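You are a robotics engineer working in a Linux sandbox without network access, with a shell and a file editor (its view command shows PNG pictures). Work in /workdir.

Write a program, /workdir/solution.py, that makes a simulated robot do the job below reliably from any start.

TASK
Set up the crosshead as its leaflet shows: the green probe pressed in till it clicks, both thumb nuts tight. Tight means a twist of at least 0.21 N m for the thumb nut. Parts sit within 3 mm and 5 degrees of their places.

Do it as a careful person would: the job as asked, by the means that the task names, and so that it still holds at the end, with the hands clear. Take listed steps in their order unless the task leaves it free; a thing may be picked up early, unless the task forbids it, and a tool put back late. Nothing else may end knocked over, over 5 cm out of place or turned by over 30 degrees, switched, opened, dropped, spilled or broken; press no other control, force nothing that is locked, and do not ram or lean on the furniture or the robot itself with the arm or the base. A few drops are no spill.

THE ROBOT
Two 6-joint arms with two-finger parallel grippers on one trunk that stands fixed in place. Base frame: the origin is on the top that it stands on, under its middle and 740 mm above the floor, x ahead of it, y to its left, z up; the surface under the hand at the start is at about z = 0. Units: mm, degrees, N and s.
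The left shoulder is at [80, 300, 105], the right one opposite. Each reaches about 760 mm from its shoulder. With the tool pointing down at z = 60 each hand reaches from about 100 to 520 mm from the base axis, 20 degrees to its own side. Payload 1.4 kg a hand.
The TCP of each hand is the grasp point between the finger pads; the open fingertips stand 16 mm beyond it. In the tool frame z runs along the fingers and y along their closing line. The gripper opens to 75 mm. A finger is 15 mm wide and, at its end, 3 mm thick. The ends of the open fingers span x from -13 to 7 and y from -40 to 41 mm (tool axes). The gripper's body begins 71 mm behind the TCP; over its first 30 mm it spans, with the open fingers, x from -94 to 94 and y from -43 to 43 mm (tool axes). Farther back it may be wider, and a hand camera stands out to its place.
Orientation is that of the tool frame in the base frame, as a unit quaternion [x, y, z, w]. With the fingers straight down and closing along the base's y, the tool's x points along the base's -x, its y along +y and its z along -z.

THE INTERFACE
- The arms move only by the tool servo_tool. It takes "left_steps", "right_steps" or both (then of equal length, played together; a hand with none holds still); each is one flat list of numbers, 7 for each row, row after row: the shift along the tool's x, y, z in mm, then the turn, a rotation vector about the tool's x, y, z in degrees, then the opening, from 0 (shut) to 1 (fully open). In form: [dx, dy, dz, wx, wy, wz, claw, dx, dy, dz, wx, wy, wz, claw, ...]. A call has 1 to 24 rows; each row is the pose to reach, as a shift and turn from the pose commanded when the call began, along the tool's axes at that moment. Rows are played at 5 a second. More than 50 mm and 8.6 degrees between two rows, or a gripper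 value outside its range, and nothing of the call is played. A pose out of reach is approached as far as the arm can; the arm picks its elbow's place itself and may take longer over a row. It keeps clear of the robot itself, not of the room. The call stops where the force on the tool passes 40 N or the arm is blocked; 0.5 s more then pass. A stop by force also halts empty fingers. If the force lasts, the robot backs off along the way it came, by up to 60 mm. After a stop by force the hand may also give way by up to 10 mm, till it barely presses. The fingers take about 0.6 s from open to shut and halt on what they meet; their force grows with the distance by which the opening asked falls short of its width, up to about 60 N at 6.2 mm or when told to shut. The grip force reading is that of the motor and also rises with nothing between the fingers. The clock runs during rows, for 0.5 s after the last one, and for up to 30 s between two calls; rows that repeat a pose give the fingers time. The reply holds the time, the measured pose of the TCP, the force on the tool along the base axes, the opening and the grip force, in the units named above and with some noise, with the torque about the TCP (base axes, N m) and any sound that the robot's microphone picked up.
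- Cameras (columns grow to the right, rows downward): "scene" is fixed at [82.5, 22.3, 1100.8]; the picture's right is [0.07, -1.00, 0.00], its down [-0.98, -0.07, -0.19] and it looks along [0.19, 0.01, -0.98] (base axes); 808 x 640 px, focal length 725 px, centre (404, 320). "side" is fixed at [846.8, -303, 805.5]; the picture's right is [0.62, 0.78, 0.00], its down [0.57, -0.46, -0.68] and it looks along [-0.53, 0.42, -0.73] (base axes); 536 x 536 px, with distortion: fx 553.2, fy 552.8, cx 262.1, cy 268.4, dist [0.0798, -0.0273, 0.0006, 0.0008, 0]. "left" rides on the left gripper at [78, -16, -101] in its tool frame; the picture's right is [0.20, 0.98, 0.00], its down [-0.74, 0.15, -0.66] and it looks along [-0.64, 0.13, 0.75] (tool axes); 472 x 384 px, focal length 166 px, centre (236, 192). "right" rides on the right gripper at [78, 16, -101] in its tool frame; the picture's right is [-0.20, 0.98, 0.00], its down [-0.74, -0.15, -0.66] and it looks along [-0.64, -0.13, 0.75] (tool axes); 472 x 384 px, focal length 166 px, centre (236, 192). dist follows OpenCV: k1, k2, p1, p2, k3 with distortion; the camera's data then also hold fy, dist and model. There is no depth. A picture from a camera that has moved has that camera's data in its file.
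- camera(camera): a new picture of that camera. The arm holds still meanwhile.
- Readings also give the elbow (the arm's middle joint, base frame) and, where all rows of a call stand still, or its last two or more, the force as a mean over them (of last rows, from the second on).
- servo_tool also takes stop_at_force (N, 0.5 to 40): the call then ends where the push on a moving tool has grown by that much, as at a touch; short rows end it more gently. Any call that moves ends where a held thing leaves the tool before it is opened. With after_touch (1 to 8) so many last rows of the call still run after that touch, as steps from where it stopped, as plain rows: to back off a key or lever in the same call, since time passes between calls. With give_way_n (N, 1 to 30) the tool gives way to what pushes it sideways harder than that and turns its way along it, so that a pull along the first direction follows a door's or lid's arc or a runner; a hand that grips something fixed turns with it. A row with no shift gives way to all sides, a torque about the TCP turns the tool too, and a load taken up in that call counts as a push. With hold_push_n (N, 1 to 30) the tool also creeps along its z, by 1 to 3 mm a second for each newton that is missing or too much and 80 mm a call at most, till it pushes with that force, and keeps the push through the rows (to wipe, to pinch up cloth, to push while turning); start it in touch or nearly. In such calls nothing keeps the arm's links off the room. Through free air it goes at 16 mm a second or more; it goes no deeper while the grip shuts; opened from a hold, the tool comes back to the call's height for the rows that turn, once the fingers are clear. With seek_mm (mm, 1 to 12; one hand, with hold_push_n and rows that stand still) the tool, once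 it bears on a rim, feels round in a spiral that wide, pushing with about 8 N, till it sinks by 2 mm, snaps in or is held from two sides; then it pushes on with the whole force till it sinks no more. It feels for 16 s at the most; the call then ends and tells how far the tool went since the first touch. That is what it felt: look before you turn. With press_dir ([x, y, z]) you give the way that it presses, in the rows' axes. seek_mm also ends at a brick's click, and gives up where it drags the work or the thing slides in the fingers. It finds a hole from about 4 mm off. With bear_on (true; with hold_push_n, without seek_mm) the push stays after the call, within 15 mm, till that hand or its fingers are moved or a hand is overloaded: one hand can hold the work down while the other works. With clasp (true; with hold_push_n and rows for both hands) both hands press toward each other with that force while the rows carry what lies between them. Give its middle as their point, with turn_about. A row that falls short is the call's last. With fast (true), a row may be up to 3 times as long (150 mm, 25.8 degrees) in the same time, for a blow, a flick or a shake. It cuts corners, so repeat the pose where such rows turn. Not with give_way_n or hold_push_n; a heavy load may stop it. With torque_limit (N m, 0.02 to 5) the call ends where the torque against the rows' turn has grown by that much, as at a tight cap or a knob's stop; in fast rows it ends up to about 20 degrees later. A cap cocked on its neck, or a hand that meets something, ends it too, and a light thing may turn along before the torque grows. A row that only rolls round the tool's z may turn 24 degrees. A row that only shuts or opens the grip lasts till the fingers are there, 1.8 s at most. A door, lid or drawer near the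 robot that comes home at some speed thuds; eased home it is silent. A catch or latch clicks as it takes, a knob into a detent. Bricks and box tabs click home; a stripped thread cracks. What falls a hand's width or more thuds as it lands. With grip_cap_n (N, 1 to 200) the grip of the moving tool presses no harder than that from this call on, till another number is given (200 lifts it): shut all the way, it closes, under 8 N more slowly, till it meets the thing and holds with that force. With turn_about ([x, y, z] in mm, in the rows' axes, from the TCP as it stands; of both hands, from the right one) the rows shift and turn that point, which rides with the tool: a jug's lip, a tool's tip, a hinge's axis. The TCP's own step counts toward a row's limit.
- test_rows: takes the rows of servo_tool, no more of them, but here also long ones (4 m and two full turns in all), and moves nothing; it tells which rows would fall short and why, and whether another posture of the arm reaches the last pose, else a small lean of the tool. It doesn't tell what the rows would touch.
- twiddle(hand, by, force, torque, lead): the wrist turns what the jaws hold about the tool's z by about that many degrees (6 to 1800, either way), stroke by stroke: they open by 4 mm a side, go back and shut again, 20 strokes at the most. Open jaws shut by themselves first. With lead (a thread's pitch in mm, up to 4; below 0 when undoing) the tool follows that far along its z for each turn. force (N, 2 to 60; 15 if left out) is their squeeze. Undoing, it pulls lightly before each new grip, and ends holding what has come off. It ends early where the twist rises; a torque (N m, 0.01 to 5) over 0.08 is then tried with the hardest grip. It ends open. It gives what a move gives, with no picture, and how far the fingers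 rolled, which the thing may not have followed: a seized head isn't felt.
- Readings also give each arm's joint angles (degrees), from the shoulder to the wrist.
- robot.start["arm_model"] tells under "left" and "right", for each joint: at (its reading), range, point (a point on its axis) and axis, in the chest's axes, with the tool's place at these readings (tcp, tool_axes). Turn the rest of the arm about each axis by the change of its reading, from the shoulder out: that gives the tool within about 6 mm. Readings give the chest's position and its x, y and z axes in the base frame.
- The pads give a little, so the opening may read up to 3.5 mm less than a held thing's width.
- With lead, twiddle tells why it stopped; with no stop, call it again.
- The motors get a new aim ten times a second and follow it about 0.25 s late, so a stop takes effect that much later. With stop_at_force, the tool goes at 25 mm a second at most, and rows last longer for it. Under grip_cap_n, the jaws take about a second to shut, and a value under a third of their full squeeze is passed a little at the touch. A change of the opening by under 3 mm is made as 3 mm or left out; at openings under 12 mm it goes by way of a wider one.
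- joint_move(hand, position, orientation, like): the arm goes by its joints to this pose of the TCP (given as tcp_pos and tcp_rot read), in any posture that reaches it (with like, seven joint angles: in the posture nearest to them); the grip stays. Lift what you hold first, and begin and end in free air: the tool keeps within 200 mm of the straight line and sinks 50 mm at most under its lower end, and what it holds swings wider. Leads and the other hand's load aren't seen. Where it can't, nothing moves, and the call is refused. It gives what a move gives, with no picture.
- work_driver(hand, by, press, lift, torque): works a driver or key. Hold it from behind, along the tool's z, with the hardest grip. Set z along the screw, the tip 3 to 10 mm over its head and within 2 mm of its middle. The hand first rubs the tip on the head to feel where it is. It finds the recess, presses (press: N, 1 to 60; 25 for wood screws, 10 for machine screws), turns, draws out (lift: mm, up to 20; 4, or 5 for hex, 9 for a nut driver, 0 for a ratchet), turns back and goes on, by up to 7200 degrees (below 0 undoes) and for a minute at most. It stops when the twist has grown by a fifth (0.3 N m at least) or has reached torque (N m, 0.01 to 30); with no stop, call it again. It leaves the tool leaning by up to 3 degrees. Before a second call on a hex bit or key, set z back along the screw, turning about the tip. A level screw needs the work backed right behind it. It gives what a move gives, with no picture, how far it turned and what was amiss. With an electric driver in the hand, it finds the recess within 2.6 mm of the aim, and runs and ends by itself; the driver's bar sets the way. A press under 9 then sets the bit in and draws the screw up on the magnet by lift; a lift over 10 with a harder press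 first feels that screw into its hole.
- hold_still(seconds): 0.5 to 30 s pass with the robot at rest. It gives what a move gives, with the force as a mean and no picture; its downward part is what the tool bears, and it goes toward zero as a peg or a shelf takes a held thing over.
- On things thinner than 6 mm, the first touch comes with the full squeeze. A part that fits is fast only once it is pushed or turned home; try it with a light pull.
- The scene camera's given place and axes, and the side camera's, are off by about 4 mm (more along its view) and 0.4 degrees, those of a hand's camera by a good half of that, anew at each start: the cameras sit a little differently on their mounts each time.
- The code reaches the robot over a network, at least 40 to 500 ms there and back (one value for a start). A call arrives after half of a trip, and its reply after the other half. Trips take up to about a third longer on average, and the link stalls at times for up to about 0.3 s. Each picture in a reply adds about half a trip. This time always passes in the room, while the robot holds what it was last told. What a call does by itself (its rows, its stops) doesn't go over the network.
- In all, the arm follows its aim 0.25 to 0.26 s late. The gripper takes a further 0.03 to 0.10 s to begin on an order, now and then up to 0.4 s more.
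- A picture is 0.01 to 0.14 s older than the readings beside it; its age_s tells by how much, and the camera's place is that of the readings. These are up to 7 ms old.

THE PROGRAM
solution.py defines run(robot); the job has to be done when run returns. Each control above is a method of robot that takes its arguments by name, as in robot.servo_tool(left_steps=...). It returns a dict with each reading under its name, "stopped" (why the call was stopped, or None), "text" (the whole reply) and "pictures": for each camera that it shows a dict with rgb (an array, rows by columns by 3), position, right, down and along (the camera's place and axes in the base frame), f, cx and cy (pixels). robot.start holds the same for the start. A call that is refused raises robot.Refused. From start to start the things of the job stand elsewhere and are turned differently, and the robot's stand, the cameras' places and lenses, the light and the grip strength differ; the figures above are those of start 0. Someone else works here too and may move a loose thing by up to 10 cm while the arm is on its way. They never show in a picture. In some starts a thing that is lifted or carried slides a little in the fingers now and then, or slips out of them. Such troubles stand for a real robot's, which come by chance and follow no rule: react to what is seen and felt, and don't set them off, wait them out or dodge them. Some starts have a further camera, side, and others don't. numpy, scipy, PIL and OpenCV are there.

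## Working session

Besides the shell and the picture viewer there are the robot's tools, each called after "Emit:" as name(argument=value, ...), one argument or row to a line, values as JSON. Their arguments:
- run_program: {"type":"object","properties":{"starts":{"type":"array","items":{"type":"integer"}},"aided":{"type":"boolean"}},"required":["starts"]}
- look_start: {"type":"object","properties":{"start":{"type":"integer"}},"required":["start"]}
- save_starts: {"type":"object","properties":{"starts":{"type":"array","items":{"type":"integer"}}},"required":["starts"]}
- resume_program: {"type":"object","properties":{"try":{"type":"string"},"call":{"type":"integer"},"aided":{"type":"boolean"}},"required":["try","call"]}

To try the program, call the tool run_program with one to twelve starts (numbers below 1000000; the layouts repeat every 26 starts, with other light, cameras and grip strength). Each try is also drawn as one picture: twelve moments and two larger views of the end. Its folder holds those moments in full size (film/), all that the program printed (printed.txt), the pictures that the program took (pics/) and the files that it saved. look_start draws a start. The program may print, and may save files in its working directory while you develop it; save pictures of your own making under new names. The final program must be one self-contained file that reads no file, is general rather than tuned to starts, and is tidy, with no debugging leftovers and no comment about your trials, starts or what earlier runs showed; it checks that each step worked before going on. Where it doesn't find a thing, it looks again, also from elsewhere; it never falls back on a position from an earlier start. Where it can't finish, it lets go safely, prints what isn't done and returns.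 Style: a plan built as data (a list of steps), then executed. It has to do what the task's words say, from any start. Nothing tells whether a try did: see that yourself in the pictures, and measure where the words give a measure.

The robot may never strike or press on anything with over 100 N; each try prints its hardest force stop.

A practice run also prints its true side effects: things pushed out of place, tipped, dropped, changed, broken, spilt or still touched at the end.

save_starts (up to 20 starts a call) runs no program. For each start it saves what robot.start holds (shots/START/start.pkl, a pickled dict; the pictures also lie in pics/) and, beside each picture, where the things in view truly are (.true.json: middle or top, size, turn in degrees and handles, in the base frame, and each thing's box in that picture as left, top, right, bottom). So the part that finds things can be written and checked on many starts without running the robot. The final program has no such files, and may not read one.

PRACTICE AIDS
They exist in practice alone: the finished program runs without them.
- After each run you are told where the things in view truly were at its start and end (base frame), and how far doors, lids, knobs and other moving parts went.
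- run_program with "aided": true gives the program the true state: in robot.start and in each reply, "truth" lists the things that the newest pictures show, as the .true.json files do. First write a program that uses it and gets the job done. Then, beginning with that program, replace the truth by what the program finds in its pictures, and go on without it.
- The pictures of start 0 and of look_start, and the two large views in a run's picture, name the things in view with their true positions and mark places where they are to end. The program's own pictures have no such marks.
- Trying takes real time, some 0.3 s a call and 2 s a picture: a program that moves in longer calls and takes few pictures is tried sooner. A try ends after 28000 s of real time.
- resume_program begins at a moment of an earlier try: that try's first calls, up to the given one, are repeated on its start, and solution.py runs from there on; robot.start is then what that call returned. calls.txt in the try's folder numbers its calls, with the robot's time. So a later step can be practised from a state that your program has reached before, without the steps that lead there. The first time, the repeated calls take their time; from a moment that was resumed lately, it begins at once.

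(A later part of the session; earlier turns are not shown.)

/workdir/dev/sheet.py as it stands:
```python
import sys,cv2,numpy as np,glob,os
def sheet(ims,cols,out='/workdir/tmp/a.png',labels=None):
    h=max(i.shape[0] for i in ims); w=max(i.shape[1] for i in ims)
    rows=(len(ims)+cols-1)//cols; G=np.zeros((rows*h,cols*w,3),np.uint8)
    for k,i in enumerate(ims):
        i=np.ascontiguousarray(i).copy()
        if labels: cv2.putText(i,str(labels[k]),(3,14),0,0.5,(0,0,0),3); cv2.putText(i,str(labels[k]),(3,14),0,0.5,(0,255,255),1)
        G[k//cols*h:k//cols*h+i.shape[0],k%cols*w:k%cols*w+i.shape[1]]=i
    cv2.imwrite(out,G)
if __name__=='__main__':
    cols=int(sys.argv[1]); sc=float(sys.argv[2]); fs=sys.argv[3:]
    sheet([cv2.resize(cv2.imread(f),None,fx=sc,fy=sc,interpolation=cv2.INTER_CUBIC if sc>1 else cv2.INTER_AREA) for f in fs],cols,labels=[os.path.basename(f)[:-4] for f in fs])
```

```bash
cd /workdir; sed -n 300,570p src/i_*.py; ls dev; cat dev/build.py; cat dev/hooks.py 2>/dev/null
```

```text
    # ------------------------------------------------------------ choosing holds

    def best_hold(self, things, seat, fine):
        """The best way to take one of some like parts and, if a seat is given, to bring it there."""
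        kind, step, options = things[0].kind, 5.0 if fine else 10.0, []
        loose, flat_out = fine and not (seat and kind == "plate"), not seat and any(lying(t.T) for t in things)
        width, (holds, awkward) = GRIPS[kind][0], grips(kind, fine, loose, flat_out)
        banks = BANKS if fine and not seat and kind != "probe" else (0,)
        for arm in self.arms:
            puts = [Site(arm, stances(Thing(kind, SHAPES[kind], seat.frame(self.block.T)), step), holds, width + 8,
                         seat.rise, self.others(*things * (len(things) == 1)))] if seat else []
            for thing in things:
                take = Site(arm, stances(thing, step, banks), holds, width + 16, lift_height(thing), self.others(thing))
                options.append((arm, thing, [take, *puts]))
        for _ in range(60):
            totals = np.array([awkward + sum(site.costs.min(1) for site in sites) for _, _, sites in options])
            best, grip = np.unravel_index(totals.argmin(), totals.shape)
            if np.isinf(totals[best, grip]):
                break
            arm, thing, sites = options[best]
            stands = [site.stance(grip) for site in sites]
            if all(stand is not None for stand in stands):
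                return Hold(totals[best, grip], arm, thing, holds[grip], *stands)
        return None

    def choose(self, things, seat=None):
        hold = self.best_hold(things, seat, fine=False)
        return hold if hold and hold.cost < EASY else self.best_hold(things, seat, fine=True)

    def free_places(self, thing):
        """Bare places on the table; the roomy ones near the block come first."""
        places = lattice(range(130, 560, 30), range(-540, 541, 30), [0])
        view, bare = self.table
        ring = places[:, None] + circles(0, 0, thing.shape.radius, thing.shape.radius + 20)
        places = places[sample(bare, view.project(ring)).min(1) > 0.6]
        room = np.min([t.shape.distance(carry(inverse(t.T), places + 5 * UP)) for t in self.others(thing)], 0)
        room -= thing.shape.radius
        order = np.argsort(norm(places - self.block.place, axis=1) - 3 * np.minimum(room, 80))
        return places[order[room[order] > 25]]

    # ------------------------------------------------------------ taking and placing

    def take(self, hold):
        arm, thing = hold.arm, hold.thing
        width, rise = GRIPS[thing.kind][0], lift_height(thing)
        dbg("hold", thing.kind, arm.side, hold.cost, "tilt", round(np.degrees(np.arctan2(hold.grip[0, 2], -hold.grip[2, 2]))), carry(hold.grip, TIP * UP), *[round(bearing(s[:, 1]) - 90) for s in (hold.take, hold.put) if s is not None], "bank", hold.take[2, 1])
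        stance = inverse(thing.T) @ hold.take
        self.close_in(arm, thing, lambda: holding(thing.T @ stance, hold.grip), width + 16, rise)
        T = holding(thing.T @ stance, hold.grip)
        arm.settle(raised(T, rise - 6), tolerance=1.5)
        arm.line(raised(T, 4), 6)
        arm.settle(T, tolerance=1)
        dbg("at grasp", untwist(inverse(T) @ arm.pose), arm.force)
        arm.set_opening(0, grip_cap_n=200)
        dbg("shut", arm.width, arm.reply[arm.side + "_finger_force"], untwist(inverse(T) @ arm.pose), arm.force)
        if not width - 4.5 < arm.width < width + 1.5:
            raise Trouble(f"the fingers missed the {thing.kind}")
        grip = inverse(arm.pose) @ thing.T @ stance
        arm.held, arm.grip = thing, shifted(grip, (0, -carry(grip, GRIPS[thing.kind][1] * UP)[1], 0))
        arm.line(raised(arm.pose, rise), 8)
        self.check_grip(arm, arm.look())

    def let_go(self, arm, kind, rise):
        arm.held = None
        arm.set_opening(GRIPS[kind][0] + 8)
        arm.withdraw(rise)

    def set_down(self, arm, seat=None):
        """Stands the held part on a free place, if a seat is given on one from where it goes there with ease."""
        thing, rise = arm.held, lift_height(arm.held)
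        places = thing.place[None] if thing.kind == "probe" else self.free_places(thing)
        places = places[norm(places - arm.chain.base, axis=1) < 690][:60]
        rests = (STANDING, LYING, LYING @ flat(0, 0, 180)) if thing.kind == "heater" else (STANDING,)
        rests = (pose(about(2, np.arange(0, 360, 20.0)))[:, None] @ rests).reshape(-1, 1, 4, 4)
        for leans in (np.zeros((1, 3)), lattice(BANKS[:3], BANKS, [0])):
            ways = rests @ pose(Rotation.from_rotvec(leans, degrees=True).as_matrix())
            stands = pose(p=places[:, None, None]) @ ways
            costs = rate(arm, stands @ inverse(arm.grip), GRIPS[thing.kind][0] + 8, rise, self.others(thing))
            costs += norm(leans, axis=1) / 2
            if np.isfinite(costs.min()):
                break
        options, rated = stands[costs < costs.min() + 4], []
        for T in (T for T in options[::len(options) // 30 + 1] if arm.reaches(T @ inverse(arm.grip))):
            thing.T = at_rest(T)
            onward = seat and self.best_hold([thing], seat, fine=False)
            rated.append((onward.cost if onward else 99 * bool(seat), len(rated), T))
            if rated[-1][0] < 9:
                break
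        if not rated:
            raise Trouble(f"no place to set the {thing.kind} down")
        T = min(rated)[2]
        dbg("set down", T[:3, 3], bearing(T[:, 0]), [r[0] for r in rated])
        self.travel(arm, raised(T, rise) @ inverse(arm.grip))
        self.check_grip(arm, arm.look())
        arm.settle(raised(T, rise - 8) @ inverse(arm.grip), arm.grip[:3, 3])
        arm.line(raised(T, 4) @ inverse(arm.grip), 6)
        arm.line(raised(T, -3) @ inverse(arm.grip), 2, free=False)
        arm.bear(carry(arm.pose, TIP * UP) * (1, 1, 0), 1.5)
        thing.T = at_rest(shifted(T, (arm.foot - T[:3, 3]) * (1, 1, 0)))
        self.let_go(arm, thing.kind, rise)

    def rake(self, thing):
        """Draws a part that no hand can take toward an arm, with the shut fingertips behind it."""
        others, radius, options = self.others(thing), thing.shape.radius, []
        tilts, rolls = np.arange(35, 68, 2.5)[:, None, None], np.array([-90.0, -75, -60, 60, 75, 90])
        for arm, slant in itertools.product(self.arms, (0, 15, -15, 30, -30)):
            heading = bearing(thing.place - arm.chain.base) + slant
            pull = -about(2, heading)[:, 0]
            R = (tool_turn(tilts, heading + np.arange(-30, 31, 5.0)[:, None]) @ about(2, rolls)).reshape(-1, 3, 3)
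            track = thing.place * (1, 1, 0) + np.linspace(0, RAKE_LENGTH, 3)[:, None] * pull
            tools = pose(R, (track - (radius + 5) * pull + 8 * UP)[:, None] - R @ (TIP * UP))
            costs, apart = rate(arm, tools, 0, 22, others), 3 - np.einsum("aij,bij->ab", R, R)
            before, after = costs[[0, 2], None] + np.where(apart < 0.1, 60 * apart, np.inf)
            totals = before.min(1) + costs[1] + after.min(1)
            middle = totals.argmin()
            way = tools[range(3), (before[middle].argmin(), middle, after[middle].argmin())]
            if clearance(np.c_[track + (radius + 1) * UP, [radius] * 3], others) > 0:
                options.append((totals[middle] + abs(slant) / 10, arm, inverse(thing.T) @ way))
        cost, arm, way = min(options, key=lambda o: o[0], default=(np.inf,) * 3)
        if np.isinf(cost):
            raise Trouble(f"the {thing.kind} is out of reach")
        dbg("rake", arm.side, cost, *(thing.T @ way)[:, :3, 2], (thing.T @ way)[0, :3, 1], [o[0] for o in options])
        rise = max(thing.shape.height + 8, 22)
        self.close_in(arm, thing, lambda: thing.T @ way[0], 20, rise)
        arm.set_opening(0, grip_cap_n=10)
        arm.settle(raised(thing.T @ way[0], rise - 6), tolerance=1.5)
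        for T in thing.T @ way:
            arm.line(T, 3, free=False)
            dbg("raking", untwist(inverse(T) @ arm.pose), arm.load(arm.pose[:3, 3]))
        arm.withdraw(rise + 5)
        self.find_parts(thing.kind)

    def reach_for(self, seat):
        """The hold by which a part goes to its seat. A part that has none is first brought to a better place."""
        for _ in range(6):
            things = self.loose(seat.kind)
            if not things:
                raise Trouble(f"no {seat.kind} is in sight")
            direct = self.choose(things, seat)
            if direct and (direct.cost < 1.5 * EASY or seat.kind == "probe"):
                return direct
            relay = self.choose(things)
            if direct and (not relay or direct.cost < relay.cost + 12):
                return direct
            if relay:
                self.take(relay)
                self.set_down(relay.arm, seat)
            else:
                self.rake(things[0])
        raise Trouble(f"no way to bring the {seat.kind} to its seat")

    def fit(self, seat):
        """Takes a part, sets it in its seat and sees that it sits there."""
        hold = self.reach_for(seat)
        arm, thing, dropped = hold.arm, hold.thing, False
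        self.take(hold)
        try:
            Insertion(self, seat, hold).run()
        except Trouble:
            dropped = arm.held is None and norm(arm.foot - seat.frame(self.block.T)[:3, 3]) < seat.rise + 15
            if not dropped:
                raise
        lowest = seat.rest if seat.kind == "nut" else 0
        thing.T = raised(seat.frame(self.block.T), lowest)
        self.let_go(arm, seat.kind, seat.rise - seat.rest + 5)
        height = self.inspect(arm, thing, seat, lowest)
        if height is None and dropped:
            self.things.remove(thing)
            raise Trouble(f"the {seat.kind} fell off the block")
        if height is not None and height > lowest + 3.5 and not (seat.kind == "probe" and arm.sounds & CLICKS):
            thing.T = raised(thing.T, height - lowest)
            raise Trouble(f"the {seat.kind} stands too high")
        thing.fixed, self.seated[seat] = True, thing

    # ------------------------------------------------------------ turning the nuts

    def strokes(self, seat):
        """The arm, the tilt and the headings, clockwise, of the longest stroke that turns a nut."""
        place, tilts, found = seat.frame(self.block.T)[:3, 3] - NUT_GRIP * UP, np.arange(-10, 46, 5.0), []
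        for arm in self.arms:
            headings = bearing(place - arm.chain.base) + np.arange(110, -111, -5.0)
            costs = rate(arm, grasp("nut", place, tilts[:, None], headings), 46, 4, self.others(self.seated[seat]))
            for tilt, row in zip(tilts, costs):
                for able, run in itertools.groupby(zip(row < 12, headings), key=lambda pair: pair[0]):
                    run = [heading for _, heading in run]
                    found += [(min(5 * len(run), 165) - 2 * abs(tilt), arm, tilt, run)] * int(able and len(run) > 6)
        if not found:
            raise Trouble("no way to turn the nut")
        _, arm, tilt, run = max(found, key=lambda f: f[0])
        spare = max(len(run) - 33, 0) // 2
        return arm, tilt, run[spare], run[-1 - spare]

    def straddle(self, seat):
        """Sets open fingers round a nut."""
        arm, tilt, first, last = self.strokes(seat)
        dbg("strokes", arm.side, tilt, first, last)
        self.clear_way(arm)
        arm.opening, middle = 46, (first + last) / 2
        above = raised(grasp("nut", seat.frame(self.block.T)[:3, 3], tilt + np.arange(0, 25, 5.0), middle), 23)
        self.travel(arm, above[np.argmax(arm.chain.slack(arm.posture(above)) > 3)])
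        place = seat.frame(self.see_block(arm)[1])[:3, 3] - NUT_GRIP * UP
        arm.line(grasp("nut", place, tilt, middle), 6)
        return Wrench(arm, place, tilt, first, last)

    def run_down(self, seat):
        """Screws a nut down till it almost touches, so that the plate stays level."""
        wrench, needed = self.straddle(seat), (seat.rest - 0.5) / PITCH * 360
        while (left := needed - self.turned.get(seat, 0)) > 10:
            wrench.regrip(20)
            self.turned[seat] = self.turned.get(seat, 0) + max(wrench.turn(left, 14), 10)
            self.drag.setdefault(seat, []).append(wrench.twist)
            dbg("stroke", self.turned[seat], wrench.arm.width, wrench.twist, wrench.arm.reply[wrench.arm.side + "_wrist_torque"][2])
        self.seated[seat].T = seat.frame(self.block.T)
        wrench.leave()
        if (height := self.inspect(wrench.arm, self.seated[seat], seat, 0) or 0) > 4:
            self.turned[seat] = (seat.rest - height) / PITCH * 360
            raise Trouble("the nut has not run down")

    def tighten(self, seat):
        """Turns a nut on till it holds the full twist without giving way."""
        wrench, drag = self.straddle(seat), np.clip(np.median(self.drag[seat]), 0.05, 0.2)
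        for _ in range(14):
            if wrench.snug(drag + 0.36) and wrench.holds(TIGHT + drag):
                return wrench.leave()
        raise Trouble("the nut does not come tight")

    # ------------------------------------------------------------ running the plan

    def free_hands(self, seat=None):
        """Sets down what a hand still holds, and draws the open hands up from the work."""
        for arm in self.arms:
            if arm.pose[2, 3] > 270 and not arm.held:
                continue
            arm.failures.append(arm.pose)
            if arm.held and arm.width > GRIPS[arm.held.kind][0] - 6:
                arm.withdraw(45)
                self.set_down(arm, seat)
            else:
                arm.held = None
                arm.set_opening(arm.width + 14)
                arm.withdraw(40)

    def perform(self, step):
        """Does a step; after trouble it frees the hands, looks again and tries anew. Returns what stood in the way."""
        seat, trouble = next((a for a in step.arguments if isinstance(a, Seat)), None), None
        for _ in range(7):
            try:
                if trouble and self.block:
                    self.free_hands(seat)
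                    self.find_parts(seat.kind if seat and seat not in self.seated else None)
                step.action(self, *step.arguments)
                return None
            except (Trouble, self.robot.Refused) as error:
                dbg("TROUBLE", error)
                trouble = str(error)
        return trouble

    def withdraw(self):
        """Leaves the table with empty hands, as far as that can be done safely."""
        for action in (self.free_hands, self.clear_way):
            with contextlib.suppress(Trouble, self.robot.Refused):
                action()
__pycache__
build.py
cal2.py
cal3.py
cal4.py
calstudy.py
e1.py
e2.py
e3.py
e4.py
e5.py
ed.py
fake.py
fit2.py
fit3.py
fitparts.py
hooks.py
lg.sh
lib.py
sheet.py
t1.py
t10.py
t11.py
t12.py
t13.py
t14.py
t15.py
t16.py
t17.py
t18.py
t19.py
t2.py
t20.py
t21.py
t22.py
t23.py
t24.py
t25.py
t26.py
t27.py
t28.py
t29.py
t3.py
t30.py
t31.py
t32.py
t33.py
t34.py
t35.py
t36.py
t4.py
t5.py
t6.py
t7.py
t8.py
t9.py
tw.py
x0.py
x1.py
x2.py
zoom.py
"""build.py [final | extra.py]"""
import glob,sys,re
src='\n\n\n'.join(open(f).read().strip('\n') for f in sorted(glob.glob('/workdir/src/*.py')))+'\n'
a=sys.argv[1] if len(sys.argv)>1 else ''
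if a=='final': src=re.sub(r'(?m)^ *dbg(_fit)?\(.*\n','',src)
else: src="import os; os.environ['OMP_NUM_THREADS']=os.environ['OPENBLAS_NUM_THREADS']='1'\n"+src+'\n\n'+open('/workdir/dev/hooks.py').read()+(open(a).read() if a else '')
open('/workdir/solution.py','w').write(src); compile(src,'s','exec'); print(len(src.splitlines()),'lines')
import time as _t, pickle as _pk, traceback as _tb
np.set_printoptions(precision=2,suppress=True,linewidth=220)
_LOG=open('log.txt','w',buffering=1); _N=[0,0,0.]; _T0=_t.time(); _FITS=[]
def _f(a):
    if isinstance(a,(float,np.floating)): return '%.2f'%a
    if isinstance(a,list): return '['+' '.join(_f(x) for x in a)+']'
    return str(a)
def dbg(*a): _LOG.write('%d t%.0f '%(_N[0],_N[2])+' '.join(_f(x) for x in a)+'\n')
def dbg_fit(tag,view,shape,fit,others):
    _N[1]+=1; dbg('#%d'%_N[1],tag,'agree %.2f n %d'%(fit.agreement,fit.count))
    c=view.project(carry(fit.T,shape.middle+(UP*0 if shape is not BLOCK else UP*0))); d=norm(view.T[:3,3]-carry(fit.T,shape.middle)); half=float(np.clip(1.3*shape.reach*view.focal[0]/d,28,130)); k=160/half
    M=np.array([[k,0,k*(half-c[0])],[0,k,k*(half-c[1])]],float)
    im=cv2.warpAffine((255*(np.clip(view.rgb,0,255)/255)**.8).astype(np.uint8)[:,:,::-1].copy(),M,(320,320),flags=cv2.INTER_CUBIC)
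    o=Outline(view,shape,fit.T,others)
    if len(o.points):
        for p in o.at(fit.T)[0]@M[:,:2].T+M[:,2]: cv2.circle(im,tuple(np.round(p*4).astype(int)),4,(0,0,255),-1,cv2.LINE_AA,2)
    cv2.putText(im,'%s %.2f'%(tag,fit.agreement),(3,314),0,.5,(0,255,255),1); cv2.imwrite('f%03d.jpg'%_N[1],im,[cv2.IMWRITE_JPEG_QUALITY,92])
    _FITS.append(dict(truth=_TR.get('now'),given=view.given,i=_N[1],call=_N[0],tag=tag,cam=view.T.copy(),T=fit.T.copy(),tool=view.hiders[0][1] if view.hiders else None,width=2*view.hiders[0][0].half if view.hiders else None,agree=fit.agreement))
_TR={}
_KEYS={'stopped','text','pictures','truth'}
class _Robot:
    def __init__(s,r): s._r=r; s.start=r.start; s.Refused=r.Refused
    def __getattr__(s,n):
        f=getattr(s._r,n)
        def g(**k):
            r=f(**k); _N[0]+=1; _N[2]=r.get('clock',_N[2])
            if r.get('stopped'): dbg('STOPPED',r['stopped'])
            for key in r:
                if key not in _KEYS and key not in s.start and not any(w in key for w in ('mean force','joints allow','taken','stopped in','stops so far')) and n!='test_rows': dbg('KEY',n,key,str(r[key])[:200])
            if 'truth' in r and r.get('pictures'):
                _TR['now']=r['truth']
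                for t in r['truth']:
                    old=[o for o in _TR.setdefault(t['name'],[]) if norm(np.subtract(o[:3],t['centre']))<2.5 and abs(o[3]-t['tilt'])<3]
                    if not old:
                        _TR[t['name']].append([*t['centre'],t['tilt']])
                        if _N[0]>3: dbg('TRUTH',t['name'],np.array(t['centre']),t['tilt'])
            return r
        return g
import sys as _sys, types as _ty
def _named(robot): return dict(SHAPES,BLOCK=BLOCK,RACK=RACK,POST=POST,LEAFLET=LEAFLET,ARM_BASE=ARM_BASE,robot=robot)
def _mod(): m=_ty.ModuleType(__name__); m.__dict__.update(globals()); _sys.modules[__name__]=m
def _dump(job,name):
    _mod(); ids={id(v):k for k,v in _named(job.robot).items()}
    ids.update({id(a.reply):'reply' for a in job.arms})
    if job.table: ids[id(job.table)]='table'
    class P(_pk.Pickler):
        def persistent_id(s,o): return ids.get(id(o))
    P(open('state_%s.pkl'%name,'wb')).dump((job,_N[0])); dbg('STATE',name,'call',_N[0])
def _load(robot,path):
    _mod(); d=_named(robot); d['reply']=robot.start; d['table']=None
    class U(_pk.Unpickler):
        def persistent_load(s,k): return d[k]
    job,_N[0]=U(open(path,'rb')).load(); return job
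_perform=Job.perform
def _perf(job,step):
    _dump(job,[i for i,x in enumerate(PLAN) if x is step][0]); return _perform(job,step)
Job.perform=_perf
_run=run
def run(robot):
    try: globals().get('devrun',_run)(_Robot(robot))
    except Exception: dbg(_tb.format_exc()); print(_tb.format_exc()[-400:])
    finally: _pk.dump(_FITS,open('fits.pkl','wb')); dbg('END real %.0f'%(_t.time()-_T0))
_vinit=View.__init__
def _vi(s,p,*a): _vinit(s,p,*a); s.given=np.array(p['position'])
View.__init__=_vi
_cal=Arm.calibrate
def _c(arm,*a): _cal(arm,*a); arm.sightings[-1].lag=arm.aim-arm.q; arm.sightings[-1].held=arm.held and arm.held.kind
Arm.calibrate=_c
```

```bash
cd /workdir; ls runs | tail -30; ls runs/032_start4 | head -50; cat dev/ed.py dev/lg.sh; cat dev/lib.py; nproc; free -g
```

```text
024_start0
025_start1
025_start2
025_start3
025_start4
026_start0
026_start1
026_start2
026_start3
026_start4
026_start5
031_start12
031_start13
031_start14
031_start18
031_start19
031_start6
032_start11
032_start12
032_start13
032_start14
032_start18
032_start19
032_start21
032_start4
032_start5
032_start6
032_start8
032_start9
033_start21
calls.txt
f001.jpg
f002.jpg
f003.jpg
f004.jpg
f005.jpg
f006.jpg
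f007.jpg
f008.jpg
f009.jpg
f010.jpg
f011.jpg
f012.jpg
f013.jpg
f014.jpg
f015.jpg
f016.jpg
f017.jpg
f018.jpg
f019.jpg
f020.jpg
f021.jpg
f022.jpg
f023.jpg
f024.jpg
f025.jpg
f026.jpg
f027.jpg
f028.jpg
f029.jpg
f030.jpg
f031.jpg
f032.jpg
f033.jpg
f034.jpg
f035.jpg
f036.jpg
f037.jpg
f038.jpg
f039.jpg
f040.jpg
f041.jpg
f042.jpg
f043.jpg
f044.jpg
f045.jpg
f046.jpg
f047.jpg
f048.jpg
f049.jpg
class Ed:
    def __init__(s,n):
        import glob; s.p=glob.glob('/workdir/src/%s*.py'%n)[0]; s.s=open(s.p).read()
    def rep(s,a,b):
        assert s.s.count(a)==1,(s.s.count(a),a); s.s=s.s.replace(a,b); return s
    def cut(s,a,b,new=''):
        """replace from a up to (not including) b"""
        i=s.s.index(a); j=s.s.index(b,i+1) if b else len(s.s); old=s.s[i:j]; s.s=s.s[:i]+new+s.s[j:]; return old
    def save(s): open(s.p,'w').write(s.s)
#!/bin/bash
# lg.sh [run] : compact log
r=${1:-$(ls -d /workdir/runs/*|tail -1)}; [ -d "$r" ] || r=$(ls -d /workdir/runs/$1*|tail -1)
grep -v -E " (found|calibrated) |stops so far|^left_|^right_|changed by as much" $r/log.txt | sed -E 's/ +/ /g; s/\[ /[/g; s/Step\(kind=//' | cut -c1-${W:-220}
import glob as _g, sys as _s
_s.path.insert(0,'/workdir/dev')
for _f in sorted(_g.glob('/workdir/src/*.py')): exec(compile(open(_f).read(),_f,'exec'))
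def dbg(*a): pass
def dbg_fit(*a): pass
import pickle, json, os, glob, time
from sheet import sheet
from x1 import truth, start, loadlog, loadpics
np.set_printoptions(precision=2,suppress=True,linewidth=200)
def overlay(view,items,centre=None,half=40,k=5):
    """items: (shape,T,colour)"""
    c=view.project(carry(items[0][1],UP*items[0][0].height/2)) if centre is None else centre
    M=np.array([[k,0,k*(half-c[0])],[0,k,k*(half-c[1])]],float)
    im=cv2.warpAffine((255*(np.clip(view.rgb,0,255)/255)**.75).astype(np.uint8)[:,:,::-1].copy(),M,(int(2*half*k),int(2*half*k)),flags=cv2.INTER_CUBIC)
    for sh,T,col in items:
        o=Outline(view,sh,T,[(a,b) for a,b,_ in items if b is not T])
        if len(o.points):
            for p in o.at(T)[0]@M[:,:2].T+M[:,2]: cv2.circle(im,tuple(np.round(p*4).astype(int)),5,col,-1,cv2.LINE_AA,2)
    return im
def loadstate(run,k,s=None):
    import re
    s=int(re.search(r'start(\d+)',run).group(1)) if s is None else s
    import types
    class R: pass
    try: R.start=start(s)
    except Exception: R.start=None
    R.Refused=Exception
    R.test_rows=staticmethod(lambda **k:{'text':''})
    d=dict(SHAPES,BLOCK=BLOCK,RACK=RACK,POST=POST,LEAFLET=LEAFLET,ARM_BASE=ARM_BASE,robot=R,reply=R.start,table=None)
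    G=globals()
    class U(pickle.Unpickler):
        def persistent_load(s,k): return d[k]
        def find_class(s,m,n): return G[n] if n in G and n in('Job','Arm','Thing','Chain','Sighting','Seat','Shape','Hold','Step') else super().find_class(m,n)
    return U(open(f'/workdir/runs/{run}/state_{k}.pkl','rb')).load()[0]
def picture_of(run,f,_c={}):
    if run not in _c:
        _c[run]=[(fn,json.load(open(fn))) for fn in sorted(glob.glob(run+'/pics/*[t].json')) if 'true' not in fn]
    c=[(fn,P) for fn,P in _c[run] if norm(np.array(P['position'])-f['given'])<1e-3]
    if not c: return None
    fn,P=c[0]; P=dict(P,rgb=cv2.imread(fn[:-4]+'png')[:,:,::-1].copy())
    return View(P,f['cam'],[(Jaws(f['width']),f['tool'])])
2
               total        used        free      shared  buff/cache   available
Mem:               3           0           3           0           0           3
Swap:              0           0           0
```

View /workdir/start0/pics/000_scene.png

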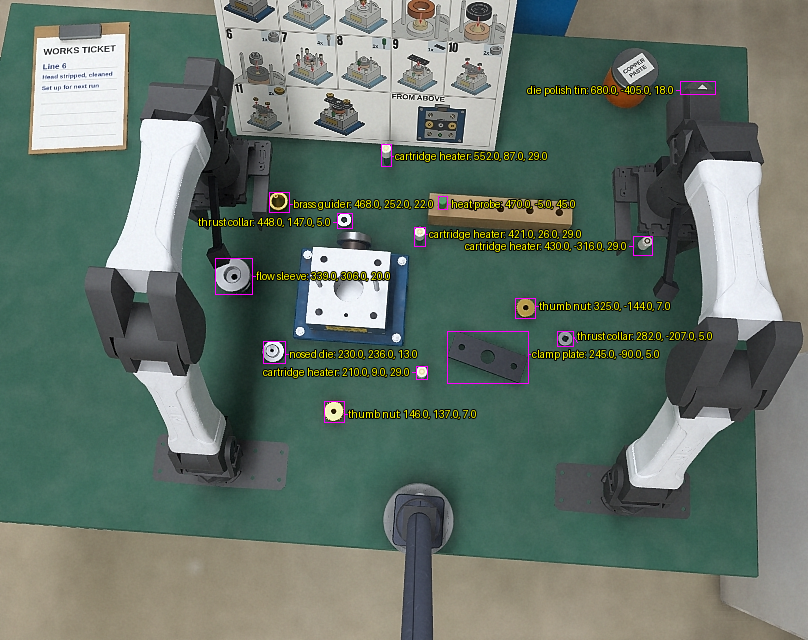

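```bash
cd /workdir; grep -h -i "reach" runs/032_*/log.txt | cut -c1-260 | sort | uniq -c | sort -rn | head -30; grep -h "KEY" runs/032_*/log.txt | cut -d' ' -f3-6 | sort | uniq -c | sort -rn | head -20; grep -h "STOPPED" runs/032_*/log.txt | cut -d' ' -f3-20 | cut -c1-150| sort | uniq -c | sort -rn | head
```

```text
      1 97 t264 KEY servo_tool left hand out of reach, approached as far as the arm can row 5 (row 5: joint 4 at its end (1 is at the shoulder); short by 10.0 mm and 0.0 degrees)
      1 85 t230 KEY servo_tool left hand out of reach, approached as far as the arm can row 5 (row 5: joint 4 at its end (1 is at the shoulder); short by 10.0 mm and 0.0 degrees)
      1 73 t196 KEY servo_tool left hand out of reach, approached as far as the arm can row 5 (row 5: joint 4 at its end (1 is at the shoulder); short by 9.0 mm and 0.0 degrees)
      1 61 t161 KEY servo_tool left hand out of reach, approached as far as the arm can row 5 (row 5: joint 4 at its end (1 is at the shoulder); short by 9.0 mm and 0.0 degrees)
      1 49 t127 KEY servo_tool left hand out of reach, approached as far as the arm can row 5 (row 5: joint 4 at its end (1 is at the shoulder); short by 9.0 mm and 0.0 degrees)
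      1 389 t503 KEY servo_tool right hand out of reach, approached as far as the arm can row 3 (row 3: the arm would meet the robot's body; short by 6.0 mm and 2.0 degrees)
      1 387 t520 KEY servo_tool right hand out of reach, approached as far as the arm can row 1 (row 1: the arm would meet the robot's body; short by 4.0 mm and 1.0 degrees)
      1 386 t519 KEY servo_tool right hand out of reach, approached as far as the arm can row 1 (row 1: the arm would meet the robot's body; short by 4.0 mm and 1.0 degrees)
      1 385 t518 KEY servo_tool right hand out of reach, approached as far as the arm can row 1 (row 1: the arm would meet the robot's body; short by 5.0 mm and 1.0 degrees)
      1 384 t517 KEY servo_tool right hand out of reach, approached as far as the arm can row 1 (row 1: the arm would meet the robot's body; short by 4.0 mm and 1.0 degrees)
      1 383 t516 KEY servo_tool right hand out of reach, approached as far as the arm can row 1 (row 1: the arm would meet the robot's body; short by 4.0 mm and 1.0 degrees)
      1 382 t516 KEY servo_tool right hand out of reach, approached as far as the arm can row 2 (row 2: the arm would meet the robot's body; short by 6.0 mm and 1.0 degrees)
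      1 37 t93 KEY servo_tool left hand out of reach, approached as far as the arm can row 5 (row 5: joint 4 at its end (1 is at the shoulder); short by 10.0 mm and 0.0 degrees)
      1 330 t449 KEY servo_tool left hand out of reach, approached as far as the arm can row 1 (row 1: the arm would meet the robot's body; short by 4.0 mm and 1.0 degrees)
      1 329 t448 KEY servo_tool left hand out of reach, approached as far as the arm can row 1 (row 1: the arm would meet the robot's body; short by 3.0 mm and 1.0 degrees)
      1 328 t447 KEY servo_tool left hand out of reach, approached as far as the arm can row 1 (row 1: the arm would meet the robot's body; short by 4.0 mm and 1.0 degrees)
      1 327 t446 KEY servo_tool left hand out of reach, approached as far as the arm can row 1 (row 1: the arm would meet the robot's body; short by 6.0 mm and 1.0 degrees)
      1 326 t445 KEY servo_tool left hand out of reach, approached as far as the arm can row 1 (row 1: the arm would meet the robot's body; short by 5.0 mm and 1.0 degrees)
      1 325 t444 KEY servo_tool left hand out of reach, approached as far as the arm can row 1 (row 1: the arm would meet the robot's body; short by 6.0 mm and 1.0 degrees)
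      1 324 t444 KEY servo_tool left hand out of reach, approached as far as the arm can row 1 (row 1: the arm would meet the robot's body; short by 6.0 mm and 1.0 degrees)
      1 323 t443 KEY servo_tool left hand out of reach, approached as far as the arm can row 2 (row 2: the arm would meet the robot's body; short by 10.0 mm and 2.0 degrees)
      1 313 t585 TROUBLE the heater is out of reach
      1 312 t585 TROUBLE the heater is out of reach
      1 311 t585 TROUBLE the heater is out of reach
      1 310 t585 TROUBLE the heater is out of reach
      1 25 t59 KEY servo_tool left hand out of reach, approached as far as the arm can row 5 (row 5: joint 4 at its end (1 is at the shoulder); short by 8.0 mm and 0.0 degrees)
     15 KEY servo_tool left hand
      7 KEY servo_tool right hand
      5 KEY servo_tool heard snap
     12 STOPPED stopped in row 6 (left hand): the held thing left the tool; the commanded pose is now
      6 STOPPED stopped in row 6 (right hand): the held thing left the tool; the commanded pose is now
      4 STOPPED stopped in row 5 (right hand): the held thing left the tool; the commanded pose is now
      3 STOPPED stopped in row 5 (left hand): the held thing left the tool; the commanded pose is now
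      2 STOPPED stopped in row 3 (left hand): the held thing left the tool; the commanded pose is now
      1 STOPPED stopped in row 4 (right hand): the held thing left the tool; the commanded pose is now
      1 STOPPED stopped in row 4 (left hand): the held thing left the tool; the commanded pose is now
      1 STOPPED stopped in row 3 (right hand): the held thing left the tool; the commanded pose is now
      1 STOPPED stopped in row 3 (left hand): the force on the tool passed its limit at 40 N
      1 STOPPED stopped in row 24 (left hand): the arm was blocked; the commanded pose is now the measured
```

```bash
cd /workdir; cat dev/e5.py; cat dev/e4.py; W=200 dev/lg.sh 032_start4 | grep -E " hold |verified|TROUBLE|slid|STOPPED|END|KEY|pressed|stopped at" | head -90
```

```text
def devrun(robot):
    job=_load(robot,'/workdir/runs/032_start21/state_22.pkl')
    def nuts():
        r=robot.camera(camera='scene'); r2=robot.camera(camera=arm.side)
        return [(t['name'][:7],t['centre'],t['yaw'],t['tilt']) for t in r2['truth'] if 'nut' in t['name'] or 'plate' in t['name']]
    for seat,limit in ((NUTS[1],0.5),(NUTS[0],0.72),(NUTS[1],0.72),(NUTS[0],0.72)):
        w=job.straddle(seat); arm=w.arm; total=0; done=False
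        dbg('NUT',nuts())
        for k in range(6):
            w.regrip(200); n=0; high=0
            while w.heading>w.last+5:
                b=w.heading
                if w.twist<0.22 and n>0 and seat is NUTS[1] and limit==0.5: w.swing(b-5,2.5)
                elif arm.bear(w.place,0,0.85,rows=2): break
                total+=b-w.heading; n+=1
                dbg('T %.0f %.1f w%.1f L%.2f r%.2f'%(total,b-w.heading,arm.width,w.twist,arm.reply[arm.side+'_wrist_torque'][2]))
                if n%15==0: dbg('NUT',nuts())
                high=high+1 if w.twist>limit else 0
                if high==4: done=True; break
            arm.bear(w.place)
            if done: break
            w.first=w.heading+45*((w.middle*2-w.last-w.heading)//45)
        w.leave(); dbg('NUT',nuts())
    job.clear_way()
def devrun(robot):
    job=Job(robot)
    for step in PLAN[:5]:
        if job.perform(step): return
    far=lambda t: min(norm((t.place-a.chain.base)[:2]) for a in job.arms)
    done=set()
    for step in PLAN:
        if step.action is not Job.fit or step.arguments[0].kind not in ('heater','plate','nut'): continue
        seat=step.arguments[0]
        if seat.kind in done: continue
        done.add(seat.kind)
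        for t in job.loose(seat.kind):
            h=job.choose([t],seat)
            dbg('PART',t.kind,t.place,h and h.cost)
            if h and h.cost<21: continue
            rest=[o for o in job.loose(seat.kind) if o is not t]
            for o in rest: o.fixed=True
            _dump(job,'hard')
            def act(job,seat):
                hold=job.reach_for(seat); job.take(hold); job.set_down(hold.arm)
            dbg('RESULT',job.perform_(Step('x',act,(seat,))))
            for o in rest: o.fixed=False
    job.clear_way(); job.picture('scene')
Job.perform_=_perform
33 t71 hold sleeve right 5.21 tilt 10 [-0.69 0. 32.96] 10 90 bank -0.00
58 t111 stopped at [0.9 -0.04 0.26]
62 t116 verified sleeve 0.82 63 0.02 [0.82 0.65 0.40 0.15 0.10 0.21 0.22 0.16 0.20 0.21 0.13]
62 t116 hold guider left 17.47 tilt -33 [-3.58 0. 16.03] -135 -180 bank -0.00
89 t160 stopped at [0.56 0.32 1.01]
93 t165 verified guider 0.47 79 12.39 [0.30 0.27 0.27 0.32 0.47]
93 t165 hold ring right 3.44 tilt 10 [-0.69 0. 3.96] 30 80 bank 0.00
119 t208 stopped at [-1. -0.05 12.77]
119 t208 slid [2.27 -0.31 0.02]
131 t220 stopped at [2.46 0.6 -2.94]
135 t224 verified ring 0.92 109 0.10 [0.92 0.90 0.32 0.23]
135 t224 hold carrier right 3.71 tilt 15 [-0.32 0. 9.42] 70 70 bank 0.00
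155 t252 stopped at [-1. 1.29 0.5 ]
159 t257 verified carrier 0.72 104 -1.05 [0.72 0.49 0.13]
159 t257 hold die right 2.75 tilt 10 [-0.69 0. 11.46] 70 70 bank 0.00
180 t284 stopped at [-0.85 1.33 0.63]
184 t288 verified die 0.83 82 -0.39 [0.83 0.51 0.32 0.28]
184 t288 hold heater right 4.14 tilt 5 [-0.92 0. 40.48] -10 20 bank -0.00
206 t317 stopped at [0.01 0.78 -0.43]
210 t322 verified heater 0.91 65 -0.41 [0.91 0.63 0.61 0.41 0.35 0.26 0.22 0.21 0.18 0.13 0.10 0.08 0.14 0.15]
211 t322 hold heater right 4.30 tilt 5 [-0.92 0. 40.48] -20 -20 bank -0.00
234 t351 stopped at [0.17 0.31 -0.2 ]
238 t356 verified heater 0.83 102 0.68 [0.82 0.83 0.52 0.34 0.34 0.29 0.28 0.28 0.16 0.18 0.15 0.15 0.21 0.17]
238 t356 hold heater right 5.16 tilt 35 [2.28 0. 43.15] 10 -10 bank 0.00
261 t386 stopped at [-0.97 0.36 0.41]
265 t391 verified heater 0.91 103 -0.34 [0.91 0.56 0.49 0.56 0.43 0.34 0.44 0.31 0.38 0.39 0.35 0.44 0.38 0.32]
317 t391 hold heater right 12.41 tilt -20 [-2.07 0. 42.57] -25 -105 bank 0.00
340 t439 stopped at [0.57 -0.33 -1.11]
344 t444 verified heater 0.95 100 -0.10 [0.95 0.92 0.84 0.70 0.52 0.48 0.51 0.50 0.47 0.37 0.32 0.30 0.37 0.39]
344 t444 hold probe right 7.78 tilt 40 [3.08 0. 33.54] 0 0 bank 0.00
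363 t472 stopped at [2.27 1.34 24.72]
363 t472 slid [4.54 0.95 0. ]
380 t491 stopped at [0.62 -0.11 9.83]
381 t493 pressed 8 [-1.33 1.58 -1.55] [0.19 0.2 -6.65 -0.16 0.2 -0.11] [0.6 0.8 8.7]
382 t494 pressed 12 [-2.75 1.13 -3.32] [-0.03 1.51 -10.5 -0.4 0.21 -0.24] [0.7 1.4 10.1]
383 t496 pressed 16 [-5.42 1.52 -7.1 ] [-0.57 1.32 -13.24 -0.44 0.21 -0.27] [3. 0.9 12.6]
384 t497 pressed 20 [-7.99 1.57 -10.04] [0.43 1.11 -17.74 -0.36 0.38 -0.23] [2.7 1.9 16.5]
385 t498 pressed 24 [-9.12 1.84 -11.13] [-0.81 1.5 -23.22 -0.35 -0.07 -0.26] [2.9 1.1 20.6]
386 t500 pressed 28 [-9.98 2.06 -12.67] [-1.58 1.18 -26.87 -0.28 -0.18 -0.26] [0.2 -0.4 25.6]
387 t501 pressed 31 [-11.2 2.95 -13.48] [-1.18 2.76 -30.13 -0.61 -0.11 -0.46] [2.1 2.1 28.4]
388 t502 pressed 34 [-13.12 4.16 -18.07] [-2.55 1.53 -29.96 -0.52 0.02 -0.4 ] [6.1 3. 26.7]
389 t503 KEY servo_tool right hand out of reach, approached as far as the arm can row 3 (row 3: the arm would meet the robot's body; short by 6.0 mm and 2.0 degrees)
389 t503 KEY servo_tool heard snap
389 t503 pressed 37 [-14.23 5.28 -20.46] [-0.63 1.45 -34.36 -0.45 0.24 -0.26] [4.5 2. 30.9]
393 t509 verified probe 0.93 82 0.24 [0.93 0.55 0.56 0.43 0.42 0.26 0.18 0.17 0.23]
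393 t509 hold plate right 6.98 tilt 20 [0.19 0. 3.88] 32 90 bank -0.00
415 t541 stopped at [0.53 0.46 0.95]
419 t546 verified plate 0.86 126 0.17 [0.86 0.86 0.45 0.44 0.42 0.28 0.33 0.32 0.26 0.26 0.22]
419 t546 hold collar right 2.68 tilt 15 [-0.32 0. 3.42] -10 30 bank 0.00
441 t575 stopped at [0.24 -0.33 0.62]
445 t579 verified collar 0.72 48 0.72 [0.72 0.62 0.41 0.33 0.20 0.17 0.19 0.07]
445 t579 hold collar right 3.12 tilt 10 [-0.69 0. 2.96] 30 20 bank -0.00
471 t610 stopped at [-0.22 -1.09 -0.52]
475 t615 verified collar 0.87 47 0.36 [0.87 0.86 0.31 0.48 0.36 0.39 0.42 0.30]
475 t615 hold nut right 3.72 tilt 10 [-0.69 0. 6.46] 40 30 bank -0.00
497 t640 stopped at [0.34 3.15 10.38]
497 t640 slid [0.7 3.04 0.01]
503 t646 stopped at [0.03 -0.26 7.9 ]
507 t650 verified nut 0.88 59 0.85 [0.88 0.86]
564 t760 verified nut 0.79 57 1.70 [0.79 0.70 0.58 0.25 0.15]
564 t760 hold nut right 3.73 tilt 10 [-0.69 0. 6.46] 0 20 bank -0.00
586 t786 stopped at [-0.25 4.1 11.96]
586 t786 slid [1.74 3.72 0.01]
593 t792 stopped at [0.58 -0.49 7.64]
597 t796 verified nut 0.90 60 0.74 [0.90 0.90]
656 t907 verified nut 0.86 57 1.30 [0.86 0.79 0.32 0.16 0.21]
710 t988 STOPPED stopped in row 3 (right hand): the held thing left the tool; the commanded pose is now the measured one
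737 t1021 STOPPED stopped in row 5 (right hand): the held thing left the tool; the commanded pose is now the measured one
763 t1052 STOPPED stopped in row 6 (right hand): the held thing left the tool; the commanded pose is now the measured one
788 t1084 STOPPED stopped in row 6 (right hand): the held thing left the tool; the commanded pose is now the measured one
836 t1147 STOPPED stopped in row 6 (right hand): the held thing left the tool; the commanded pose is now the measured one
861 t1178 STOPPED stopped in row 5 (right hand): the held thing left the tool; the commanded pose is now the measured one
885 t1209 STOPPED stopped in row 5 (right hand): the held thing left the tool; the commanded pose is now the measured one
909 t1239 STOPPED stopped in row 6 (right hand): the held thing left the tool; the commanded pose is now the measured one
935 t1275 STOPPED stopped in row 6 (right hand): the held thing left the tool; the commanded pose is now the measured one
948 t1295 END real 2212
```

```bash
cd /workdir; grep -h -E " anchor|refused" runs/032_start4/log.txt | head -12 | cut -c1-200;  grep -h -E " refused" runs/0[23]*/log.txt | cut -c1-250 | head; W=220 dev/lg.sh 032_start11 | head -60
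```

```text
711 t989 anchor [16.23  7.82 88.34 74.75 90.01 10.71] [-0.24  0.53  1.12 -0.4  -0.21 -0.23]
712 t990 anchored [16.24  7.89 89.54 74.24 90.09 10.71] clock: 990.3
738 t1022 anchor [ 19.96   8.09  88.39  75.05  89.71 -13.32] [-0.25 -0.08  0.12  0.01 -0.06 -0.  ]
739 t1023 anchored [ 19.91   8.05  88.49  75.    89.7  -13.34] clock: 1023.1
764 t1054 anchor [19.24  8.68 87.83 75.16 89.91 -7.41] [-0.03  0.06 -0.11 -0.09 -0.09  0.25]
765 t1054 anchored [19.29  8.71 87.88 74.98 89.93 -7.39] clock: 1054.5
789 t1085 anchor [18.65  8.69 87.83 75.61 89.01 -2.19] [ 0.04  0.07 -0.26  0.06 -0.02  0.23]
790 t1086 anchored [18.67  8.71 87.78 75.63 88.92 -2.18] clock: 1086.0
837 t1148 anchor [33.59 16.96 77.08 77.39 89.02 -2.57] [-0.25  0.02 -0.26  0.14 -0.12 -0.12]
838 t1149 anchored [33.5  17.   76.97 77.4  89.01 -2.56] clock: 1149.1
862 t1180 anchor [29.36 16.12 78.57 77.57 91.09 20.63] [-0.25  0.02 -0.26  0.14 -0.12 -0.12]
863 t1181 anchored [29.19 16.15 78.42 77.63 91.11 20.6 ] clock: 1180.6
0 t0 STATE 0 call 0
0 t0 unfold [40.00 40.00 40.00]
1 t6 swept left [-76.5 -35.03 88.13 83.99 89.58 -2.55] [1.3 -0.17 0.07 0.21 0.62 2.35] [-4.73 1.14 -0.56] False
1 t6 unfold [40.00 40.00 40.00]
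2 t12 swept right [-74.97 -35.22 87.95 84.58 90.26 -0.27] [-0.23 0.02 0.25 -0.38 -0.06 0.07] [-1.57 2.56 -0.56] False
2 t12 STATE 1 call 2
3 t12 block [0.95 0.68 0.89 0.68] [1.00 1.00 0.00 0.74]
3 t12 rack 1.02 [487.65 -391.59] 4.00
3 t12 leaflet 0.93 [592.23 -145.58] 0.00
3 t12 STATE 2 call 3
4 t12 STATE 3 call 4
5 t21 swept left [0.68 -14.78 56.67 -29.67 91.17 1.88] [0.42 0. 0.06 -0.53 -0.72 -0.15] [1.35 0.02 0.16] False
6 t25 swept right [17.79 -17.14 92.23 70.27 88.27 -1.91] [-0.12 -0.48 0.53 -0.09 -0.08 -0.18] [3.58 3.5 -0.9 ] False
7 t25 TRUTH crosshead leaflet [681. -141. 133.] 0
7 t25 #1 locate block agree 0.95 n 137
8 t28 swept right [-24.19 -14.02 106.48 80.11 39.78 -80.59] [-0.08 -0.08 0.24 0.51 -0.18 -0.05] [0.78 -1.72 -0.43] False
9 t28 #2 locate block agree 0.84 n 218
10 t31 swept right [-7.35 -36.69 129.67 48.29 55.11 -34.84] [0.32 -0.11 0.18 -0.31 0.48 0.39] [-1.67 0.37 0.41] False
11 t31 #3 locate block agree 0.83 n 230
12 t33 swept right [47.21 -44.66 133.78 44.4 110.88 18.61] [1.08 0.08 -0.09 0.15 0.84 0.63] [1.21 -1.61 -0.3 ] False
13 t33 #4 locate block agree 0.86 n 237
14 t36 swept right [41.34 0.82 84.95 75.47 120.98 55.97] [-0.1 0.35 -0.62 0.67 0.11 0.34] [-0.17 1.26 -0.58] False
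15 t36 #5 locate block agree 0.92 n 183
16 t38 swept right [73.83 -25.62 114.69 72.07 137.9 65.3 ] [-0.19 -0.17 -0.23 0.44 0.16 -0.09] [-1.33 2.78 -0.5 ] False
17 t38 #6 locate block agree 0.81 n 261
17 t38 STATE 4 call 17
19 t47 swept right [0.36 -14.77 56.63 -29.61 90.18 -1. ] [-0.68 0.04 -0.22 -0.06 -0.35 0.71] [1.54 -0.25 0.16] False
21 t53 swept left [65.31 7.34 82.58 40.03 93.31 4. ] [0.35 0.23 0.04 0.29 0.3 -0.2 ] [-4.36 -2.14 -0.15] False
22 t53 #7 locate block agree 0.23 n 235
23 t57 swept left [40.6 40.01 47.75 73.16 40.45 -74.14] [-0.13 -0.21 -0.5 7.55 -0.27 -0.24] [18.87 -18.71 1.63] False
23 t57 TROUBLE the left arm fell short: None
25 t59 KEY servo_tool left hand out of reach, approached as far as the arm can row 5 (row 5: joint 4 at its end (1 is at the shoulder); short by 8.0 mm and 0.0 degrees)
25 t59 anchor [40.35 42.56 36.22 69.64 39.69 -74.11] [0.16 -0.25 -0.2 2. -0.09 -0.05]
26 t60 anchored [40.5 42.38 35.69 68.99 39.88 -74.28] clock: 60.2
28 t68 swept left [-76.15 -35.13 87.79 84.01 88.57 -1.18] [1.11 -0.33 0.21 2.19 1.54 1.33] [-0.1 -0.46 1.37] False
29 t73 swept right [-74.51 -35.22 87.91 84.23 90.16 1.47] [-1.02 -0.05 0.13 0.27 -0.44 -0.75] [1.54 2.08 0.51] False
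31 t80 swept right [-1.37 -14.35 55.75 -29.33 89.29 0.61] [0.94 -0.39 0.94 -0.71 0.33 -1.18] [0.87 -1.37 1.78] False
33 t86 swept left [65.92 7.86 80.9 42.82 94.96 4.1 ] [0.1 -0.36 1.12 -0.71 -0.14 -0.05] [-6.29 1.77 0.27] False
34 t86 #8 locate block agree 0.18 n 228
35 t90 swept left [40.47 39.35 48.46 73.39 40.73 -73.94] [-0.01 0.07 -0.4 7.82 -0.31 -0.24] [17.64 -15.38 2.7 ] False
35 t90 TROUBLE the left arm fell short: None
37 t93 KEY servo_tool left hand out of reach, approached as far as the arm can row 5 (row 5: joint 4 at its end (1 is at the shoulder); short by 10.0 mm and 0.0 degrees)
37 t93 anchor [40.33 41.98 37.13 70.95 40.01 -73.94] [0.23 -0.24 0.19 2. -0.03 0.02]
38 t94 anchored [40.44 41.71 36.99 69.79 40.28 -73.92] clock: 93.6
40 t101 swept left [-76.14 -34.91 87.95 84.1 88.85 -1.6 ] [1.17 -0.52 0.44 2.1 1.32 1.82] [-1.05 0.25 -0.15] False
41 t106 swept right [-74.42 -34.99 88.77 83.61 90.81 -0.23] [-0.59 -0.53 0.07 0.34 -0.36 -0.71] [-0.5 -1.48 -3.09] False
43 t114 swept right [-0.58 -15.47 57.38 -30.21 89.22 -0.08] [0.62 0.34 -0.4 -0. 0.35 -0.55] [-3.59 0.6 -0.01] False
45 t120 swept left [66.01 7.05 82.48 41.99 94.87 4.45] [0.07 0.34 -0.17 0.07 -0.15 -0.07] [-8.52 3.64 -2.43] False
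46 t120 #9 locate block agree 0.18 n 232
47 t124 swept left [40.53 39.69 47.88 73.38 40.81 -73.69] [-0.06 0.1 -0.47 8.28 -0.45 -0.37] [18.66 -16.68 2.78] False
47 t124 TROUBLE the left arm fell short: None
49 t127 KEY servo_tool left hand out of reach, approached as far as the arm can row 5 (row 5: joint 4 at its end (1 is at the shoulder); short by 9.0 mm and 0.0 degrees)
49 t127 anchor [40.37 42.16 37.5 70.21 39.57 -74.31] [0.2 -0.07 -0.12 2. -0.13 -0.01]
50 t128 anchored [40.43 42.4 37.01 69.63 39.78 -74.3 ] clock: 128.0
52 t136 swept left [-74.96 -35.32 87.77 84. 89.79 -0.52] [-0.05 0.05 0.31 2.2 0.28 0.71] [0.01 -1.18 1.97] False
53 t141 swept right [-74.3 -34.91 87.98 84.17 91. 0.2 ] [-0.71 -0.34 0.17 0.14 -0.57 -0.73] [-0.83 0.05 -0.59] False
55 t148 swept right [-1.11 -15.46 57.14 -30.57 89.15 0.21] [1.08 0.56 -0.38 0.38 0.29 -1. ] [-6.8 -0.35 1.36] False
57 t155 swept left [65.54 7.62 82.08 42.3 94.53 4.17] [-0.2 0.18 0.03 -0.18 -0.48 -0.47] [-5.38 3.82 -4.77] False
58 t155 #10 locate block agree 0.18 n 233
59 t159 swept left [40.11 39.44 48.28 73.38 40.11 -74.25] [-0.1 0.43 -0.83 8.16 -0.2 -0.32] [19.56 -14.84 3.97] False
```

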